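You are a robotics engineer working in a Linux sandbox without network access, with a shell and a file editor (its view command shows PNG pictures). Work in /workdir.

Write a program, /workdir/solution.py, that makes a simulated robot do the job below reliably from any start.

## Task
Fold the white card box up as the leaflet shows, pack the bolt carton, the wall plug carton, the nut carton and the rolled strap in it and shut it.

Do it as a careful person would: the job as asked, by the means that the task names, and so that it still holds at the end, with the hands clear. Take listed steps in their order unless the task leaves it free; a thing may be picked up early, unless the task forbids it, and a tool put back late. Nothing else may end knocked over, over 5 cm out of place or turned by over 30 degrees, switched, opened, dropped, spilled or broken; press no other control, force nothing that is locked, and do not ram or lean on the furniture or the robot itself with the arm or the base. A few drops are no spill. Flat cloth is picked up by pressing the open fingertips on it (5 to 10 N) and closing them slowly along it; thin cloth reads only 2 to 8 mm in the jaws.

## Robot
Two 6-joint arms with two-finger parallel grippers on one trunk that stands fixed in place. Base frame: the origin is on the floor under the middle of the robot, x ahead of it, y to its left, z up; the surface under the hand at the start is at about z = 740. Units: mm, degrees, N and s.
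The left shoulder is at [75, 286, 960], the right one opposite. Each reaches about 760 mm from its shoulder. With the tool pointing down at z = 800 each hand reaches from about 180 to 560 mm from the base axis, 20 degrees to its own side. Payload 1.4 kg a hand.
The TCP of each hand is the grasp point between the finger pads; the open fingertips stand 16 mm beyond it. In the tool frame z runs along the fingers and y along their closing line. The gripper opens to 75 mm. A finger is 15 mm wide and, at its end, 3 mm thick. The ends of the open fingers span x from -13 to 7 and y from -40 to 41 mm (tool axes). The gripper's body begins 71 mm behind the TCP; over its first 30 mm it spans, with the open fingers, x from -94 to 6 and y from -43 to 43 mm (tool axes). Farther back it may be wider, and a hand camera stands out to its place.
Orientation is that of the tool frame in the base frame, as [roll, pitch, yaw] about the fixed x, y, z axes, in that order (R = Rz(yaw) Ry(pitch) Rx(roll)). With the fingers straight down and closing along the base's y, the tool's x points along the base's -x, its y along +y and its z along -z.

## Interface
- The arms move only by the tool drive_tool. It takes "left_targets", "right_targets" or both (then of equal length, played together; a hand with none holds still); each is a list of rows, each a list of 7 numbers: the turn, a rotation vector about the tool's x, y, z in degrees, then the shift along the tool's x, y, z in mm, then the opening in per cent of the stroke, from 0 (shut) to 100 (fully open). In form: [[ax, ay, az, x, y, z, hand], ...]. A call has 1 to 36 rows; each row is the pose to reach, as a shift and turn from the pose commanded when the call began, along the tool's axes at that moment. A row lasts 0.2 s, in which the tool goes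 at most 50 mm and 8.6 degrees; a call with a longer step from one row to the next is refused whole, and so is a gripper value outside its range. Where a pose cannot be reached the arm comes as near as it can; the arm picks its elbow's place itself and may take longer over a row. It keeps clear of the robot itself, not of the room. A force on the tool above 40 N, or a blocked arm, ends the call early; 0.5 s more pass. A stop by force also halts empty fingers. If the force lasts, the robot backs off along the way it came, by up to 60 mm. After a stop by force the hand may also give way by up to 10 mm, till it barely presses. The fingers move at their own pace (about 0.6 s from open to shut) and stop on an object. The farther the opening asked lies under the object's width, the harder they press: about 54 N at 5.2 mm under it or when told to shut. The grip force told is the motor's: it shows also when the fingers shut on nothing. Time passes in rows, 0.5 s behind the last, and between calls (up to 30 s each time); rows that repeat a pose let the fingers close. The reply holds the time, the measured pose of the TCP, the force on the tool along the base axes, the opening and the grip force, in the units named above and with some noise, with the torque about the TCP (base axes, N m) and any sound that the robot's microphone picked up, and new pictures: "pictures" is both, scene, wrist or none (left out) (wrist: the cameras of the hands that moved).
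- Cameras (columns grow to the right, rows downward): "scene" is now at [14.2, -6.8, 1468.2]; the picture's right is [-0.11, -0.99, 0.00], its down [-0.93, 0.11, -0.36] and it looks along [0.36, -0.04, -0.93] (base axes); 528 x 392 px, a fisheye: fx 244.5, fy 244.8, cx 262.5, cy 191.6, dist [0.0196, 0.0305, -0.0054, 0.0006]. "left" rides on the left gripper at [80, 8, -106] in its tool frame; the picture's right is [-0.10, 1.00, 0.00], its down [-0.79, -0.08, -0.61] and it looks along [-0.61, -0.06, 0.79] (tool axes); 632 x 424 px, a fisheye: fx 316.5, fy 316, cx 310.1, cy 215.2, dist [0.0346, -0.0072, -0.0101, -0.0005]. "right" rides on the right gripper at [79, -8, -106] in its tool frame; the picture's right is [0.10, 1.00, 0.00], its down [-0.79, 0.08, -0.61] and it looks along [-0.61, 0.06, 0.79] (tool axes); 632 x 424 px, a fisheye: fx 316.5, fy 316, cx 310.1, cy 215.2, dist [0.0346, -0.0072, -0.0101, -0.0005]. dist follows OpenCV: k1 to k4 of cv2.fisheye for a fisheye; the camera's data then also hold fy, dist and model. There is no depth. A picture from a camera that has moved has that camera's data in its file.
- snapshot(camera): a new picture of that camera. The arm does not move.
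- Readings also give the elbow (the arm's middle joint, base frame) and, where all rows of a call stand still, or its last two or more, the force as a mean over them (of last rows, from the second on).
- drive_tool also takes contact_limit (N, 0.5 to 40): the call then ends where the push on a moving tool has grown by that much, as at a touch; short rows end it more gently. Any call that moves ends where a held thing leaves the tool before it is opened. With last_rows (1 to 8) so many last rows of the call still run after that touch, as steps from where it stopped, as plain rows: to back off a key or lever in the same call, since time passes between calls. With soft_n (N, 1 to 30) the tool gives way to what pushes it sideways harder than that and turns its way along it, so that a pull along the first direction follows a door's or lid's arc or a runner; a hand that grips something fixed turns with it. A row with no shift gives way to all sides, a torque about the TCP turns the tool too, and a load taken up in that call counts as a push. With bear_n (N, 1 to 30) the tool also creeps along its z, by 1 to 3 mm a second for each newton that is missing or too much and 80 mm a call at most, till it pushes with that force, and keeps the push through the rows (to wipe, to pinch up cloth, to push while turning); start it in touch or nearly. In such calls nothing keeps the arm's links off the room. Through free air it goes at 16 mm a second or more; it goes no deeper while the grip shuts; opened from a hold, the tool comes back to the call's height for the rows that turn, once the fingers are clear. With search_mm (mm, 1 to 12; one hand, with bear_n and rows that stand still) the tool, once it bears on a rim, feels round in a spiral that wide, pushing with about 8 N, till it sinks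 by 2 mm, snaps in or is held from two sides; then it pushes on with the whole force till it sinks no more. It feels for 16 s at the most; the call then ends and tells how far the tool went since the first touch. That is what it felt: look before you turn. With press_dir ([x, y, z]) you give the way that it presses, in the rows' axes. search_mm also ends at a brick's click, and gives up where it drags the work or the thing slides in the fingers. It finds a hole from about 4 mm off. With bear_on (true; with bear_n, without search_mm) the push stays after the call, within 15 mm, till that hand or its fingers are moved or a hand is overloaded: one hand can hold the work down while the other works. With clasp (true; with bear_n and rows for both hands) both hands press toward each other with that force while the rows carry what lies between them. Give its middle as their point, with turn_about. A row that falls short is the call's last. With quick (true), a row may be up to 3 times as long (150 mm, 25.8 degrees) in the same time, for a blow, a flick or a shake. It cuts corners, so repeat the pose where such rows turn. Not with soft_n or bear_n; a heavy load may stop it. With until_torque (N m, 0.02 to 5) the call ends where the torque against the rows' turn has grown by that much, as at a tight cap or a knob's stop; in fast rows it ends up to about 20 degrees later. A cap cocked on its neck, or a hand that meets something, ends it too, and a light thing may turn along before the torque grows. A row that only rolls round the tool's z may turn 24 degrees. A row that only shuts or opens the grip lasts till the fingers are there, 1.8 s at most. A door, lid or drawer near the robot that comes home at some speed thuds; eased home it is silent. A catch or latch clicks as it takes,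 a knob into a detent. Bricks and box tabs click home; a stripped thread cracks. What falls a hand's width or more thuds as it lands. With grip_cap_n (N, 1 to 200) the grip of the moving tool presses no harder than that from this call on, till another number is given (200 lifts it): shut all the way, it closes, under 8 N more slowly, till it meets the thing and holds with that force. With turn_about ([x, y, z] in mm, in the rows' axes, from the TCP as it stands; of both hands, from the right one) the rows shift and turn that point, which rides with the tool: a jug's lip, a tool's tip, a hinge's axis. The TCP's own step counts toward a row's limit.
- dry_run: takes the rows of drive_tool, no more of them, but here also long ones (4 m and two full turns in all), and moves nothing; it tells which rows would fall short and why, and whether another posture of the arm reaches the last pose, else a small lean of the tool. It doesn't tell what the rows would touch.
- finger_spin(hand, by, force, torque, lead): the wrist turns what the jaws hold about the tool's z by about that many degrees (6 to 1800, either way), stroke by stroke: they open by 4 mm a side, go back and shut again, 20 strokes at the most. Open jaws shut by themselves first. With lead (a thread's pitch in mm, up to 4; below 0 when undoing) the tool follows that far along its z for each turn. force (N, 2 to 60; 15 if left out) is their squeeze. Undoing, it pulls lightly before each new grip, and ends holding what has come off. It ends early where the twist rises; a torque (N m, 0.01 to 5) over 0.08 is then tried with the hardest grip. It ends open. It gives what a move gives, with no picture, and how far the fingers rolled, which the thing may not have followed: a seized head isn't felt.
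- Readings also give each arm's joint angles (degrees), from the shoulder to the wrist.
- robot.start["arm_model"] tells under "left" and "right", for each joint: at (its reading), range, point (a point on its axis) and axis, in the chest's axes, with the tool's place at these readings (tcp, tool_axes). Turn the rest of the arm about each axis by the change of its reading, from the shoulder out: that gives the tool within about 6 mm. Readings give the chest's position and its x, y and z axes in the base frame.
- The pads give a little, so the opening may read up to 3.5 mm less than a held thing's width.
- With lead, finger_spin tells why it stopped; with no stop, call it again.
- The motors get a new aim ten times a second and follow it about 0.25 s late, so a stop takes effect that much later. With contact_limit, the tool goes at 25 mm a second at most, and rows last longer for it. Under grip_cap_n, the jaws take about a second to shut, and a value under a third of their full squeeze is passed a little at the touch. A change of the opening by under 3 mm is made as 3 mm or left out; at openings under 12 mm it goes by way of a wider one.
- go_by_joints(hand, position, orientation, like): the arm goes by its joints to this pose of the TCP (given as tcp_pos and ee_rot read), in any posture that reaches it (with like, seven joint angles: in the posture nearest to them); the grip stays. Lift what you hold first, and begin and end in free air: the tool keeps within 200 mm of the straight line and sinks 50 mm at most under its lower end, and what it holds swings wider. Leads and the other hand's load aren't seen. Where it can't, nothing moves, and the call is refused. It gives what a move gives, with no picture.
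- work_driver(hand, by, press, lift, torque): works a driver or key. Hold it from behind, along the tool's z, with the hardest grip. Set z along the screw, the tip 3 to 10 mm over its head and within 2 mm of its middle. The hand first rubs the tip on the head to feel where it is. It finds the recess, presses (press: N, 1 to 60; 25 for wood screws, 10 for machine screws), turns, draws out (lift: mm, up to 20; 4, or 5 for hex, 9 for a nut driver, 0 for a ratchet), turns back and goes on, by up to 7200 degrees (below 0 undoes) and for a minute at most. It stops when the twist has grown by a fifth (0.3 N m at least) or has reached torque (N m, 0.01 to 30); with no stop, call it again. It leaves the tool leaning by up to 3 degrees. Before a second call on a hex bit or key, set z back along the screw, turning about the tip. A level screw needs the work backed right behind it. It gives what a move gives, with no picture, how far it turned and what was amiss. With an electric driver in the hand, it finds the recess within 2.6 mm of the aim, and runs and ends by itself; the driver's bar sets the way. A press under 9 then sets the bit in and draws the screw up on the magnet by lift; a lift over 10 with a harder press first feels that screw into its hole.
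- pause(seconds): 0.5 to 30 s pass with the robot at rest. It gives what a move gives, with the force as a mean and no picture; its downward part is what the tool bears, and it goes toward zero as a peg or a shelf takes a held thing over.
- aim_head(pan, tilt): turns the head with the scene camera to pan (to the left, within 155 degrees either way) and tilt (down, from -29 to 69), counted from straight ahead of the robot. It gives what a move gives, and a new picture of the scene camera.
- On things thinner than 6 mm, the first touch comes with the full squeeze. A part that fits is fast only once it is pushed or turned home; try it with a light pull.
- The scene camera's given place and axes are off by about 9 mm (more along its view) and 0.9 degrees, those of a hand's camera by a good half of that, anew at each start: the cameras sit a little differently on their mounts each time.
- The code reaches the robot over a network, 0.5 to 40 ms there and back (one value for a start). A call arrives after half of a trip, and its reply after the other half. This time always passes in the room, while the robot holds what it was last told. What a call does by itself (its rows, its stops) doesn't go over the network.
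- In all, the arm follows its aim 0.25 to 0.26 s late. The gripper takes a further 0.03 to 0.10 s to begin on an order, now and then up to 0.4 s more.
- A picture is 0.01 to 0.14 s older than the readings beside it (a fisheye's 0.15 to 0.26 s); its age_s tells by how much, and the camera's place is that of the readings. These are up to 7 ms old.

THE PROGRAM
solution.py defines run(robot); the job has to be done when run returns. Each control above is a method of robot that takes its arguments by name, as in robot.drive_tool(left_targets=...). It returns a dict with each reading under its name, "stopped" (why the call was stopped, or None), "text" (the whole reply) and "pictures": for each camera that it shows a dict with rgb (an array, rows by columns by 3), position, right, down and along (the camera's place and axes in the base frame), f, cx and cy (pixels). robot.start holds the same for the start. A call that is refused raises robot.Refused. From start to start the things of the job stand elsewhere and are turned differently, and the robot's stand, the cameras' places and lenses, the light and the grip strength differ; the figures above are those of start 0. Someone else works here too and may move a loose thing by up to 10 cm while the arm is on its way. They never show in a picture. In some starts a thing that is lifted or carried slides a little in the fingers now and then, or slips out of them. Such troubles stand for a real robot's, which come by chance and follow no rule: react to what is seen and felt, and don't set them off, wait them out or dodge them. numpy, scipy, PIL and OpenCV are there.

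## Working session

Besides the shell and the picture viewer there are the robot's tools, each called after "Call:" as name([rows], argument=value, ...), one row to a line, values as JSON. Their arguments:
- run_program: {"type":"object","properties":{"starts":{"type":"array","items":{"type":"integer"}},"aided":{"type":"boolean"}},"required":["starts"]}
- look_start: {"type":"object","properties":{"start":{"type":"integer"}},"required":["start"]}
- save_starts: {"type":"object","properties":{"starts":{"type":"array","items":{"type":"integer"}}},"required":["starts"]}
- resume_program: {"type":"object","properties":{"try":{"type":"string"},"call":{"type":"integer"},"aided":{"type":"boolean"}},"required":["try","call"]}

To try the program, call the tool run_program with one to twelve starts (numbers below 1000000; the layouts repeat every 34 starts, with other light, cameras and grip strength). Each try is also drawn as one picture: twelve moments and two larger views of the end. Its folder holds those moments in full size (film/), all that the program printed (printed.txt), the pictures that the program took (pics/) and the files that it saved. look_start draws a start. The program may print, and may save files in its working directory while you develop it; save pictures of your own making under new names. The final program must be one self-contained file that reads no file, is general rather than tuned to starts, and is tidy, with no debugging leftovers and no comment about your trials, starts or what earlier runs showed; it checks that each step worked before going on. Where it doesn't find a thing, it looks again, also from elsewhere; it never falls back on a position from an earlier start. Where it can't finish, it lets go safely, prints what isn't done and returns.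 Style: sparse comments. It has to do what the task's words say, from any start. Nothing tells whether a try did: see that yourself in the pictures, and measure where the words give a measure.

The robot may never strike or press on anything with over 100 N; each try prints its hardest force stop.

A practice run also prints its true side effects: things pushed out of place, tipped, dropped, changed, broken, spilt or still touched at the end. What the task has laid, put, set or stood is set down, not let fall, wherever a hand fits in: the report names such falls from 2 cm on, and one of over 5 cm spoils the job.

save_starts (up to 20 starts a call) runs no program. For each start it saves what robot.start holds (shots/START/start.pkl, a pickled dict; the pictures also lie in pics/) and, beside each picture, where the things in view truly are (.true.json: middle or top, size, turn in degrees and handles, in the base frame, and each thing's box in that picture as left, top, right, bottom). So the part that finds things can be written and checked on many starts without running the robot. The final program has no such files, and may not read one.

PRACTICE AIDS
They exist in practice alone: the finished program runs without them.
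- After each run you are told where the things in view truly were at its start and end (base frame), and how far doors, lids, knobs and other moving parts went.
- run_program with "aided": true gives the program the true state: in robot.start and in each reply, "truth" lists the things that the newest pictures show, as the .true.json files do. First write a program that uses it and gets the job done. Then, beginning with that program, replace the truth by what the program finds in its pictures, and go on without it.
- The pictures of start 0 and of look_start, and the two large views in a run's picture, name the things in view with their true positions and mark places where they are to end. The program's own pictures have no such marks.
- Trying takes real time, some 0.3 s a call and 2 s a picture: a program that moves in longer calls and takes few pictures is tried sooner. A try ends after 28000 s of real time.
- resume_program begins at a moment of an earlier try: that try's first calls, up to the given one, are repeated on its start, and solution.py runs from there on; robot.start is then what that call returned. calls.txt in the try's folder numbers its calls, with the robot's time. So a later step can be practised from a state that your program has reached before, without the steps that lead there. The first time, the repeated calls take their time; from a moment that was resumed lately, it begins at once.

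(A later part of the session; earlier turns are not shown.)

```bash
cd /workdir && wc -l src/*.py && ls runs | tail -5 && cat dev/mk.sh && cat runs/059*/notes.txt | tail -40
```

```text
  149 src/a_base.py
  131 src/b_model.py
  177 src/c_arm.py
  403 src/d_sight.py
  206 src/e_job.py
  732 src/f_steps.py
 1798 total
055_start0
056_start0
057_start0
058_start0
059_start0
#!/bin/sh
# mk.sh [until] [run step] : development build
cd /workdir; cat src/?_*.py dev/hooks.py > solution.py
echo "UNTIL = '$1'" >> solution.py
if [ -n "$2" ]; then r=$(basename runs/$2*); echo "RESUME = ('$r', '$3')" >> solution.py; python3 -c "
import pickle; print('resume', '$r', pickle.load(open('runs/$r/state.pkl','rb'))['$3'][0])"; else echo "RESUME = None" >> solution.py; fi
echo "WATCH = '$4'" >> solution.py; python3 -c "import solution"
[333] == shut clock 703.4
[335] approach<take_wall<shut r q 47 0.62 [358  86  37   0] err [-0.9  2.9  1.   0. ] wall=90(90) top=82(88) inner=97(92) back=32(32) lid=23 flap=58 ns=89(89) nfe=87(90) nbe=90(88) nw=85 fs=89(89) ffe=87(90) fbe=88(88) fw=84
[342] shut rs q 64 0.62 [405 138  17   0] err [-2.9  2.1  1.  -0. ] top=82(87) inner=97(92) flap=62
[362] close_lid<shut rs q 27 0.50 [405 141  17   0] err [-2.2  2.2  0.1 -0. ] top=81(87) back=90(90) lid=62(61) flap=59(57)
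[383] check<shut rs q 29 0.97 [405 141  17   0] err [-2.1  3.  -0.  -0. ] top=81(87) inner=98(92) lid=90(93) flap=88(87)
[383] DONE
```

```bash
cd /workdir && cat src/a_base.py src/b_model.py
```

```text
import itertools
import re

import numpy as np
import cv2
from scipy.ndimage import grey_dilation, map_coordinates
from scipy.spatial.distance import cdist
from scipy.spatial.transform import Rotation as Rot

HANDS = ('left', 'right')
DOWN = np.diag([-1.0, 1.0, -1.0])
ACROSS, ALONG, UP = np.eye(3)


class Failed(Exception):
    """A step could not be done."""


class Stopped(Failed):
    """A move ended early."""


def unit(v):
    v = np.asarray(v, float)
    return v / np.linalg.norm(v)


def rot(v):
    """Rotation matrix of a rotation vector in degrees."""
    return cv2.Rodrigues(np.radians(np.asarray(v, float)))[0]


def rotvec(R):
    return Rot.from_matrix(R[:3, :3]).as_rotvec(degrees=True)


def rx(a):
    return rot([a, 0, 0])


def rz(a):
    return rot([0, 0, a])


def pose(p=(0, 0, 0), R=np.eye(3)):
    T = np.eye(4)
    T[:3, :3], T[:3, 3] = R, p
    return T


def inv(T):
    return pose(-T[:3, :3].T @ T[:3, 3], T[:3, :3].T)


def apply(T, p):
    return np.asarray(p, float) @ T[:3, :3].T + T[:3, 3]


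def turn(point, axis, angle):
    R = rot(np.asarray(axis, float) * angle)
    return pose(point - R @ point, R)


def blend(A, B, t):
    return pose(A[:3, 3] + t * (B[:3, 3] - A[:3, 3]), A[:3, :3] @ rot(t * rotvec(A[:3, :3].T @ B[:3, :3])))


def yaw_of(T):
    return azimuth(T[:, 0])


def azimuth(v):
    return np.degrees(np.arctan2(v[1], v[0]))


def read_pose(r, h):
    return pose(r[h + '_tcp_pos'], Rot.from_euler('xyz', r[h + '_ee_rot'], degrees=True).as_matrix())


class Chain:
    """Kinematics of one arm in the base frame."""

    def __init__(self, start, h):
        m = start['arm_model'][h]
        k = [i for i, r in enumerate(m['range']) if r[1] > r[0]]
        self.k = k
        chest = np.round(np.array(start['chest position']) / 10) * 10
        self.at = np.array(m['at'])[k]
        self.lo, self.hi = np.array(m['range'])[k].T
        self.point = np.array(m['point'])[k] + chest
        self.axis = np.array([unit(a) for a in np.array(m['axis'])[k]])
        self.tool = pose(m['tcp'] + chest, Rot.from_matrix(np.array(m['tool_axes']).T).as_matrix())

    def fk(self, q):
        T, pts, axes = np.eye(4), [], []
        for p, a, d in zip(self.point, self.axis, q - self.at):
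            pts.append(apply(T, p))
            axes.append(T[:3, :3] @ a)
            T = T @ turn(p, a, d)
        return T @ self.tool, np.array(pts), np.array(axes)

    def ik(self, goal, q, steps=40):
        q = np.array(q, float)
        for _ in range(steps):
            T, pts, axes = self.fk(q)
            e = np.r_[goal[:3, 3] - T[:3, 3], 3 * rotvec(goal[:3, :3] @ T[:3, :3].T)]
            if np.abs(e).max() < 0.05:
                break
            J = np.vstack([np.radians(np.cross(axes, T[:3, 3] - pts)).T, 3 * axes.T])
            dq = np.linalg.solve(J.T @ J + 0.01 * np.eye(6), J.T @ e)
            q = np.clip(q + dq * min(1, 25 / np.abs(dq).max()), self.lo, self.hi)
        return q, np.linalg.norm(e)


class Camera:
    """Fisheye camera; T is its pose in whatever frame the points are given in."""

    def __init__(self, pic):
        self.rgb = pic.get('rgb')
        self.f = np.array([pic['f'], pic.get('fy', pic['f'])])
        self.c = np.array([pic['cx'], pic['cy']])
        self.k = np.array(pic.get('dist', [0, 0, 0, 0]), float)
        R = np.array([pic['right'], pic['down'], pic['along']], float).T
        self.T = pose(pic['position'], Rot.from_matrix(R).as_matrix())

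    def warp(self, t):
        t2 = t * t
        return t * (1 + t2 * (self.k[0] + t2 * (self.k[1] + t2 * (self.k[2] + t2 * self.k[3]))))

    def pixel(self, q):
        r = np.hypot(q[..., 0], q[..., 1]) + 1e-9
        t = np.minimum(np.arctan2(r, q[..., 2]), 1.5)
        return q[..., :2] * (self.warp(t) / r)[..., None] * self.f + self.c

    def project(self, p, T=None):
        return self.pixel(apply(inv(self.T if T is None else T), p))

    def ray(self, uv):
        d = (np.asarray(uv, float) - self.c) / self.f
        td = np.linalg.norm(d, axis=-1) + 1e-9
        t = td.copy()
        for _ in range(8):
            t = t * td / self.warp(t)
        return np.concatenate([d * (np.sin(t) / td)[..., None], np.cos(t)[..., None]], -1)

    def on_plane(self, uv, z, T=None):
        T = self.T if T is None else T
        d = self.ray(uv) @ T[:3, :3].T
        return T[:3, 3] + d * ((z - T[2, 3]) / d[..., 2])[..., None]


# The blank, in its own frame: origin under the middle of the floor, x across, y toward the lid.
CARD = 3.0


def mirrored(half):
    return half + [(-x, y) for x, y in half[::-1]]


def make_panels():
    """name: (parent, point on the crease, crease axis, outline)"""
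    p = {'floor': (None, (0, 0), (1, 0), mirrored([(101.5, -76.5), (101.5, 76.5)])),
         'wall': ('floor', (0, -76.6), (-1, 0), mirrored([(98, -129.6), (98, -76.6)])),
         'top': ('wall', (0, -129.6), (-1, 0), mirrored([(98, -136.3), (98, -129.6)])),
         'inner': ('top', (0, -136.3), (-1, 0), mirrored([(40, -187.5), (41, -190), (73, -190), (74, -187.5),
                                                          (96, -187.5), (98, -136.3)])),
         'back': ('floor', (0, 76.6), (1, 0), mirrored([(98, 76.6), (98, 129.9)])),
         'lid': ('back', (0, 129.9), (1, 0), mirrored([(97, 129.9), (97, 273)])),
         'flap': ('lid', (0, 273), (1, 0), mirrored([(93, 273), (81, 318)]))}
    for s, end in ((-1, 'near'), (1, 'far')):
        def shape(points, t=1):
            points = [(s * x, t * y) for x, y in points]
            return points[::s * t]
        p[end + ' side'] = ('floor', (s * 101.5, 0), (0, -s),
                            shape([(101.5, -74), (154.5, -74), (154.5, 74), (101.5, 74)]))
        for t, which in ((-1, 'front'), (1, 'back')):
            p[f'{end} {which} ear'] = (end + ' side', (0, t * 73.2), (t, 0),
                                       shape([(104, 73.2), (153, 73.2), (153, 113), (143, 132), (104, 132)], t))
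        p[end + ' wing'] = ('lid', (s * 97, 0), (0, -s),
                            shape([(97, 135), (110, 139), (122, 150), (133, 166), (142, 186), (142, 249), (97, 266)]))
    return {k: (parent, np.r_[at, CARD / 2], np.r_[axis, 0.0], np.array(outline, float))
            for k, (parent, at, axis, outline) in p.items()}


PANELS = make_panels()


def unfold(frame, angles):
    """Pose of each panel: it takes points of the flat blank to where they now are."""
    poses = {}
    for name, (parent, at, axis, _) in PANELS.items():
        poses[name] = frame if parent is None else poses[parent] @ turn(at, axis, angles.get(name, 0))
    return poses


def outline_distance(outline, p):
    """Distance of plane points from a polygon, negative inside."""
    a, d = outline, np.roll(outline, -1, 0) - outline
    w = p[:, None] - a
    t = np.clip((w * d).sum(2) / (d * d).sum(1), 0, 1)
    gap = np.linalg.norm(w - t[..., None] * d, axis=2).min(1)
    spans = (w[..., 1] >= 0) != (w[..., 1] >= d[:, 1])
    beyond = (w[..., 0] * d[:, 1] - w[..., 1] * d[:, 0]) * d[:, 1] < 0
    return np.where((spans & beyond).sum(1) % 2, -gap, gap)


def beads(capsules):
    """Rows of x, y, z, radius along capsules."""
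    return np.vstack([np.c_[np.linspace(a, b, n), np.linspace(*np.broadcast_to(r, 2), n)]
                      for a, b, r in capsules for n in [int(np.linalg.norm(np.subtract(b, a)) / np.min(r) / 0.8) + 2]])


def hand_beads(opening):
    parts = [((x, -32, z), (x, 32, z), 12) for x in (-84, -64, -44, -24, -5) for z in (-82, -93)]
    parts += [((-44, 0, -110), (-44, 0, -150), 31), ((-10, 0, -112), (75, 0, -122), 11), ((88, -6, -118), (88, 6, -118), 20)]
    for s in (-1, 1):
        for z, back in ((14, -5), (8, -10), (1, -15), (-7, -20), (-16, -25), (-26, -32), (-37, -42), (-48, -55), (-60, -80)):
            r = 1.5 + 0.125 * (16 - z)
            y = s * (opening / 2 + r)
            parts.append(((7 - r, y, z), (back + r, y, z), r))
    return beads(parts)


def arm_beads(chain, q, opening):
    """Spheres that fill the arm and the hand, in the base frame."""
    T, p, axis = chain.fk(q)
    along = rot(13.7 * axis[2]) @ unit(p[3] - p[2])
    knee = p[3] - 195 * along
    arm = beads([(p[0], p[1], 45), (p[1], p[2], 34), (p[2], knee, 46), (knee, p[3], 28), (p[2], p[3], 28),
                 (p[3] - 6 * axis[3], p[3] + 6 * axis[3], 35), (p[3], p[4], 30), (p[4] - 45 * axis[4], p[4] + 35 * axis[4], 35)])
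    hand = hand_beads(opening)
    return np.vstack([arm, np.c_[apply(T, hand[:, :3]), hand[:, 3]]])


def bead_gap(a, b):
    return (cdist(a[:, :3], b[:, :3]) - a[:, 3:] - b[:, 3]).min()


def plate_gap(balls):
    """Clearance from the plate that carries the arms."""
    b = balls[balls[:, 3] < 40]
    return (np.hypot(np.maximum(b[:, 0] - 160, 0), np.maximum(b[:, 2] - 860, 0)) - b[:, 3]).min()


def block_gap(balls, blocks):
    """Least clearance from things on the bench, each given by its outline and its top."""
    return min([(np.hypot(np.maximum(outline_distance(outline, balls[:, :2]), 0), np.maximum(balls[:, 2] - top, 0))
                 - balls[:, 3]).min() for outline, top in blocks], default=999)


def card_gaps(balls, poses):
    """Least clearance between the spheres and each panel."""
    gaps = {}
    for name, T in poses.items():
        p = apply(inv(T), balls[:, :3])
        side = np.maximum(outline_distance(PANELS[name][3], p[:, :2]), 0)
        gaps[name] = (np.hypot(side, np.maximum(np.abs(p[:, 2] - CARD / 2) - CARD / 2, 0)) - balls[:, 3]).min()
    return gaps


def touching(poses, name, point, R, opening=0, tip=(0, 0, 16)):
    """Tool pose with the tip at a panel's point, backed off its outer face until the hand just touches it."""
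    hand, out = hand_beads(opening), -poses[name][:3, 2]
    T = pose(apply(poses[name], point) + 70 * out - R @ tip, R)
    for _ in range(12):
        T[:3, 3] -= out * card_gaps(np.c_[apply(T, hand[:, :3]), hand[:, 3]], {name: poses[name]})[name]
    return T


def rectangle(length, width):
    return np.array([(1, -1, 0), (1, 1, 0), (-1, 1, 0), (-1, -1, 0)]) * [length / 2, width / 2, 0]


ITEM_HEIGHT, BOARD_HEIGHT = 22, 12
BOARD = rectangle(190, 280)
# name: (outline, width in the jaws, place on the box's floor)
ITEMS = {'bolt carton': (rectangle(112, 36), 36, (-28, -26)),
         'wall plug carton': (rectangle(75, 40), 40, (-52, 30)),
         'nut carton': (rectangle(55, 40), 40, (22, 30)),
         'rolled strap': (np.array([rz(a) @ [24, 0, 0] for a in range(0, 360, 20)]), 48, (60, -24))}
```

```bash
cd /workdir && cat src/c_arm.py src/e_job.py
```

```text
TIP = np.array([0.0, 0.0, 16.0])
STROKE, FULL_SQUEEZE = 75.0, 200
SOFT = np.array([0.19, 0.19, 0.19, 2.3, 3.0, 5.7])  # give of the motors, degrees per N m
FLEX = np.array([0.1, 0.08, 0.05, 0.6, 0.6, 0.8])  # give beyond the motors, which no reading shows
DRAG = np.array([0.1, 0.38, 0.33, 0.5, 0.5, 0.4])  # lag from friction, degrees
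PLAY = np.array([0.11, 0.08, 0.03, 0.1, 0.1, 0.12])


def aim(lean, heading, camera):
    """Tool axes: leaning from straight down toward heading, with the camera's side toward the azimuth `camera`."""
    return rot(rz(heading) @ [0, -lean, 0]) @ rz(camera - 180) @ DOWN


def place(p, R, point=TIP):
    """Tool pose that puts its `point` at p."""
    return pose(np.asarray(p, float) - R @ point, R)


class Arm:
    """One arm. Poses given to it are true ones; `zero` holds the errors of its joint readings."""

    def __init__(self, job, h):
        self.job, self.h = job, h
        self.chain = Chain(job.now, h)
        self.zero = np.zeros(6)
        self.opening = min(STROKE, job.now[h + '_opening'])
        self.point, self.adrift, self.recovering, self.settings = TIP, False, False, {}
        self.resync()
        self.seen_at = self.aimed

    def resync(self):
        self.cmd, self.push, self.drag = read_pose(self.job.now, self.h), np.zeros(3), np.zeros(6)
        self.aimed = self.joints

    def set_zero(self, zero):
        self.aimed, self.zero = self.aimed + zero - self.zero, zero

    @property
    def other(self):
        return self.job.arms[self.h == 'left']

    @property
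    def busy(self):
        return self.push.any() or self.gap > self.opening + 2

    @property
    def readings(self):
        return np.array(self.job.now[self.h + '_joint angles'])[self.chain.k]

    @property
    def joints(self):
        return self.readings + self.sag(self.readings, self.push, self.point)[0]

    @property
    def tool(self):
        return self.chain.fk(self.joints)[0]

    @property
    def goal(self):
        return self.chain.fk(self.aimed)[0]

    @property
    def force(self):
        return np.array(self.job.now[self.h + '_wrist_force'])

    @property
    def gap(self):
        return self.job.now[self.h + '_opening']

    def beads(self):
        return arm_beads(self.chain, self.joints, self.gap)

    def sag(self, q, push, point):
        """How far the joints lie from their readings, and the torque that the push takes."""
        T, pts, axes = self.chain.fk(q)
        weight = np.cross(axes, apply(T, [-20, 0, -110]) - pts)[:, 2] * -0.008
        torque = np.cross(axes, apply(T, point) - pts) @ push / 1000
        return self.zero + FLEX * (weight - torque) - PLAY * self.drag / DRAG, torque

    def solve(self, T):
        """Joint angles for a pose, or None."""
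        x, y = T[:2, 3] - self.chain.point[0, :2]
        swing = np.degrees(np.arctan2(y, x)) * np.sign(self.chain.axis[0, 2])
        for roll in (0, 80, -80):
            q, miss = self.chain.ik(T, [swing, 40, 90, 40, 90, roll], 60)
            if miss < 0.5:
                return q

    def rows(self, path, openings, forces, point, step):
        """Commands that lead through the poses, allowing for the joints' give and friction."""
        rows, q, drag = [], self.aimed, self.drag
        was = self.goal, self.opening, self.push
        for now in zip(path, openings, forces):
            D = inv(was[0]) @ now[0]
            n = int(max(np.linalg.norm(D[:3, 3]) / step, np.linalg.norm(rotvec(D)) / 7)) + 1
            for t in np.arange(1, n + 1) / n:
                T, gap, F = blend(was[0], now[0], t), was[1] + t * (now[1] - was[1]), was[2] + t * (now[2] - was[2])
                before, (q, miss) = q, self.chain.ik(T, q)
                if miss > 6:
                    self.drag = drag
                    raise Failed(f'the {self.h} arm cannot reach {T[:3, 3].round()}')
                self.drag = np.clip(self.drag + 4 * (q - before), -DRAG, DRAG)
                sag, torque = self.sag(q, F, point)
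                command = np.clip(q - sag + SOFT * torque + self.drag, self.chain.lo, self.chain.hi)
                rows.append((self.chain.fk(command)[0], gap))
            was = now
        self.aimed = q
        return rows

    def move(self, path, opening=None, force=(0, 0, 0), point=TIP, step=35, still=0, carrying=False):
        """Drives through the poses, leaning on the joints so as to push with `force` at `point` there."""
        path = path if isinstance(path, list) else [path]
        if np.ndim(opening) == 0 and opening is not None:
            self.opening = opening
        openings = np.broadcast_to(self.opening if opening is None else opening, len(path))
        forces = np.broadcast_to(np.asarray(force, float), (len(path), 3))
        rows = self.rows(path, openings, forces, point, step)
        self.push, self.point = forces[-1], point
        self.send(rows + rows[-1:] * still, carrying)

    def play(self, plan, **options):
        """Moves through rows of pose, opening and force."""
        poses, openings, forces = zip(*plan)
        self.move(list(poses), openings, forces, **{'step': 14, **options})

    def grip(self, opening, still=3, squeeze=None):
        if squeeze:
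            self.settings['grip_cap_n'] = squeeze
        self.move(self.goal, opening, self.push, self.point, still=still)

    def lift(self, height):
        """Eases off and rises."""
        self.move([self.goal, pose(height * UP) @ self.goal], point=self.point, step=25, still=1)

    def send(self, rows, carrying=False):
        """Plays commanded poses. A stop lets both arms go slack, so the other one is set to work again."""
        while rows:
            part, last = [], self.cmd
            for G, gap in rows:
                D = inv(last) @ G
                n = int(max(np.linalg.norm(D[:3, 3]) / 48, np.linalg.norm(rotvec(D)) / 8.3)) + 1
                part += [(blend(last, G, (i + 1) / n), gap) for i in range(n)]
                last = G
            part, rows = part[:36], part[36:]
            targets = [[*rotvec(E), *E[:3, 3], float(np.clip(100 * gap / STROKE, 0, 100))]
                       for G, gap in part for E in [inv(self.cmd) @ G]]
            reply = self.job.call('drive_tool', **{self.h + '_targets': targets}, **self.settings)
            (self.cmd, self.opening), self.settings = part[-1], {}
            if reply['stopped'] or 'out of reach' in reply['text']:
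                self.cmd, self.adrift = read_pose(reply, self.h), True
            if reply['stopped']:
                other = self.other
                held, other.cmd, other.adrift = other.cmd, read_pose(reply, other.h), True
                if other.busy and not self.recovering:
                    other.recovering = True
                    try:
                        other.send([(held, other.opening)] * 2)
                    finally:
                        other.recovering = False
                row = re.search(r'row (\d+)', reply['stopped'])
                if carrying or 'held thing' not in reply['stopped'] or not row:
                    self.resync()
                    raise Stopped(f"the {self.h} arm was {reply['stopped']}")
                rows = part[int(row[1]) - 1:] + rows

    def anchor(self):
        """After a stop the commanded pose is only roughly known; this sets it anew."""
        if self.adrift:
            self.adrift = False
            angles = Rot.from_matrix(self.cmd[:3, :3]).as_euler('xyz', degrees=True)
            try:
                self.job.call('go_by_joints', hand=self.h, position=self.cmd[:3, 3].tolist(), orientation=angles.tolist(),
                              like=list(self.job.now[self.h + '_joint angles']))
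            except self.job.robot.Refused:
                self.adrift = True


PARKED = np.array([-45, 15, 100, 60, 90, 0.0])


def between(q0, q1, step=7):
    return list(np.linspace(q0, q1, int(np.abs(q1 - q0).max() / step) + 2)[1:])


def solid(outline, height):
    return [np.vstack([outline, outline + height * UP])]


class Job:
    """The robot, and what it knows of the box and the bench."""

    def __init__(self, robot):
        self.robot, self.now = robot, dict(robot.start)
        self.belief = Belief()
        self.arms = self.left, self.right = Arm(self, 'left'), Arm(self, 'right')
        self.white, self.items, self.packed = {}, {}, set()
        self.edge = self.board = self.grasp = None
        self.clicks = self.stops = 0

    def call(self, control, **arguments):
        reply = dict(getattr(self.robot, control)(**arguments))
        self.clicks += str(reply.get('heard')).count('click')
        stops = int(re.match(r'\d+', str(reply.get('stops so far', self.stops)))[0])
        if stops > self.stops:
            self.stops, reply['stopped'] = stops, reply.get('stopped') or 'stopped by force'
        self.now.update(reply)
        return reply

    def wait(self, seconds):
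        self.call('pause', seconds=seconds)

    @property
    def frame(self):
        return self.belief.frame

    @property
    def angles(self):
        return self.belief.angles

    def at(self, p, R, point=TIP):
        """Tool pose from a place and axes in the box's frame."""
        return self.frame @ place(p, R, point)

    def along(self, v):
        return self.frame[:3, :3] @ v

    # Seeing

    def drift(self, arm, q):
        """The slack in an arm's joints is new after a long move."""
        keep = np.exp(-np.abs(q - arm.seen_at).max() / 30 - 0.05)
        self.belief.loosen(arm.h + ' slack', SLACK * np.sqrt(1 - keep ** 2), keep)
        arm.seen_at = q
        self.trim()

    def trim(self):
        for arm in self.arms:
            arm.set_zero(self.belief[arm.h + ' zero'] + self.belief[arm.h + ' slack'])

    def view(self, camera):
        arm = self.arms[HANDS.index(camera)] if camera in HANDS else None
        view = View(self.call('snapshot', camera=camera)['pictures'][camera], arm)
        if arm:
            self.drift(arm, arm.aimed)
        self.belief.aim_view(view)
        view.mask(np.vstack([a.beads() + [0, 0, 0, 4 * (a is not arm)] for a in self.arms]))
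        view.white = self.white.setdefault(camera, view.whitest())
        return view

    def search(self, belief, view, reach, yaws):
        """Sets the box where its outline matches the white in the picture."""
        shape = [apply(T, np.c_[PANELS[name][3], np.full(len(PANELS[name][3]), CARD)])
                 for name, T in unfold(turn(PIVOT, ACROSS, belief['tilt']), belief.angles).items()]
        _, T = view.find('card', shape, belief.footing[:3, 3], reach, 6, yaws, 24)
        belief.reset('box', [*T[:2, 3], yaw_of(T)], [9, 9, 2.5])

    def fit(self, prior, views, cases):
        """Best fit over the ranges of the unknown angles: support, share of the edges seen, and the belief."""
        best = None
        for case in cases:
            for values in itertools.product(*[np.linspace(a, b, int((b - a + 14) / 15) + 1) for a, b in case.values()]):
                belief = prior.copy()
                for name, value in zip(case, values):
                    belief.reset(name, value, 6)
                trial = *belief.fit(views), belief
                best = trial if best is None or trial[0] > best[0] else best
        return best

    def look(self, *cameras, stray=1.0, unknown={}, loose={}):
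        """Takes pictures and brings the belief up to date. `unknown` gives a range for each crease that may
        lie anywhere in it, or a list of such cases; `loose` a spread for those that may have shifted a little."""
        views = [self.view(camera) for camera in cameras]
        cases = unknown if isinstance(unknown, list) else [unknown]
        self.belief.loosen('box', [stray, stray, stray / 2.5])
        for name, spread in loose.items():
            self.belief.loosen(name, spread)
        support, share, belief = self.fit(self.belief, views, cases)
        if share < 0.5 and not any(arm.busy for arm in self.arms):
            if 'scene' not in cameras:
                views.append(self.view('scene'))
                support, share, belief = self.fit(self.belief, views, cases)
            moved = self.belief.copy()
            for name in cases[0]:
                moved[name] = belief[name]
            self.search(moved, next(v for v in views if not v.arm), 150, moved['box'][2] + np.arange(-48, 49, 6))
            trial = self.fit(moved, views, cases)
            if trial[0] > support + 5:
                support, share, belief = trial
        if share > 0.25 or unknown:
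            self.belief = belief
        for view in views:
            self.belief.aim_view(view)
        self.trim()
        self.views, self.sure = views, share > 0.4

    def spot(self, name, view, at, reach):
        """Looks for an item in a picture, and notes it if it is there."""
        outline, bench = ITEMS[name][0], self.belief['bench']
        yaws = np.arange(0, 180, 9) if len(outline) == 4 else [0]
        cell = 2 if view.arm else 3.5
        score, T = view.find(name, solid(outline, ITEM_HEIGHT), at, reach, cell, yaws, 9)
        if score < 0.5:
            return False
        around = apply(T, np.vstack([outline * k for k in (1.3, 1.5, 1.7)]))
        inside = outline_distance(PANELS['floor'][3], apply(inv(self.frame), T[None, :3, 3])[:, :2])[0] < 0
        z = bench + (CARD if inside else BOARD_HEIGHT * (view.share('board', around) > 0.3))
        if abs(z - T[2, 3]) > 1:
            score, T = view.find(name, solid(outline, ITEM_HEIGHT), [*T[:2, 3], z], 40, cell, yaws, 9)
        self.items[name] = T
        return True

    # Moving

    def blocks(self):
        """Outline and top of what stands on the bench, and of the leaflet behind it."""
        bench, found = self.belief['bench'], []
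        if self.board is not None:
            outline = apply(self.board, BOARD)[:, :2]
            found += [(outline, bench + BOARD_HEIGHT),
                      (rectangle(600, 600)[:, :2] + [self.edge + 300, outline[:, 1].min() - 320], bench + 50)]
            found += [(rectangle(200, 900)[:, :2] + [self.edge + 462 + 0.36 * z, outline[:, 1].max() + 480], bench + z + 60)
                      for z in range(0, 300, 60)]
        return found + [(apply(T, ITEMS[name][0])[:, :2], T[2, 3] + ITEM_HEIGHT) for name, T in self.items.items()]

    def clearance(self, arm, q, opening, scene):
        balls, (poses, other, blocks) = arm_beads(arm.chain, q, opening), scene
        return np.array([min(card_gaps(balls, poses).values()), bead_gap(balls, other),
                         min((balls[:, 2] - balls[:, 3]).min() - self.belief['bench'], plate_gap(balls)), block_gap(balls, blocks)])

    def travel(self, arm, T, opening):
        """Takes a hand to a pose through free air, as low as is safe."""
        q1 = arm.solve(T)
        if q1 is None:
            raise Failed(f'the {arm.h} arm cannot reach {T[:3, 3].round()}')
        self.drift(arm, q1)
        q0, scene = arm.aimed, (unfold(self.frame, self.angles), arm.other.beads(), self.blocks())
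        ends = np.minimum(self.clearance(arm, q0, arm.opening, scene), self.clearance(arm, q1, opening, scene))
        need, best = np.minimum(ends - 3, [14, 30, 10, 14]), None
        for height in (0, 45, 80, 120, 170, 230, 290):
            vias = [arm.chain.ik(pose(UP * max(0, self.belief['bench'] + height - apply(G, TIP)[2])) @ G, q)[0]
                    for G, q in ((arm.goal, q0), (T, q1))]
            vias = np.clip(vias, arm.chain.lo + [5, 5, 15, 5, 5, 5], arm.chain.hi - 5)
            legs = between(q0, vias[0], 3), between(*vias), between(vias[1], q1, 3)
            gaps = [arm.opening] * len(legs[0]) + list(np.linspace(arm.opening, opening, len(legs[1]))) + [opening] * len(legs[2])
            way = sum(legs, [])
            short = min((self.clearance(arm, q, gap, scene) - need).min() for q, gap in zip(way, gaps))
            if best is None or short > best[0]:
                best = short, way, gaps
            if short >= 0:
                break
        arm.move([arm.chain.fk(q)[0] for q in best[1][:-1]] + [T], best[2], step=45, still=2)
        arm.anchor()

    def approach(self, arm, target, opening, *cameras, **sight):
        """Travels to the pose that target() gives and looks from there, again if that shifts the pose."""
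        for _ in range(3):
            T = target()
            self.travel(arm, T, opening)
            self.look(arm.h, *cameras, **sight)
            if np.linalg.norm(target()[:3, 3] - T[:3, 3]) < 12:
                return

    def park(self, arm):
        self.travel(arm, arm.chain.fk(PARKED)[0], 36)

    def back_off(self, arm):
        arm.resync()
        if 1 < arm.gap < 60:
            arm.grip(arm.gap + 14)
        arm.move(pose(15 * UP) @ arm.goal @ pose([0, 0, -25]), still=1)

    def insist(self, what, arm, act, check, tries=4):
        """Acts until the check passes."""
        for attempt in range(tries):
            try:
                act(attempt)
            except Stopped:
                self.back_off(arm)
            if check():
                return
        raise Failed(what)
```

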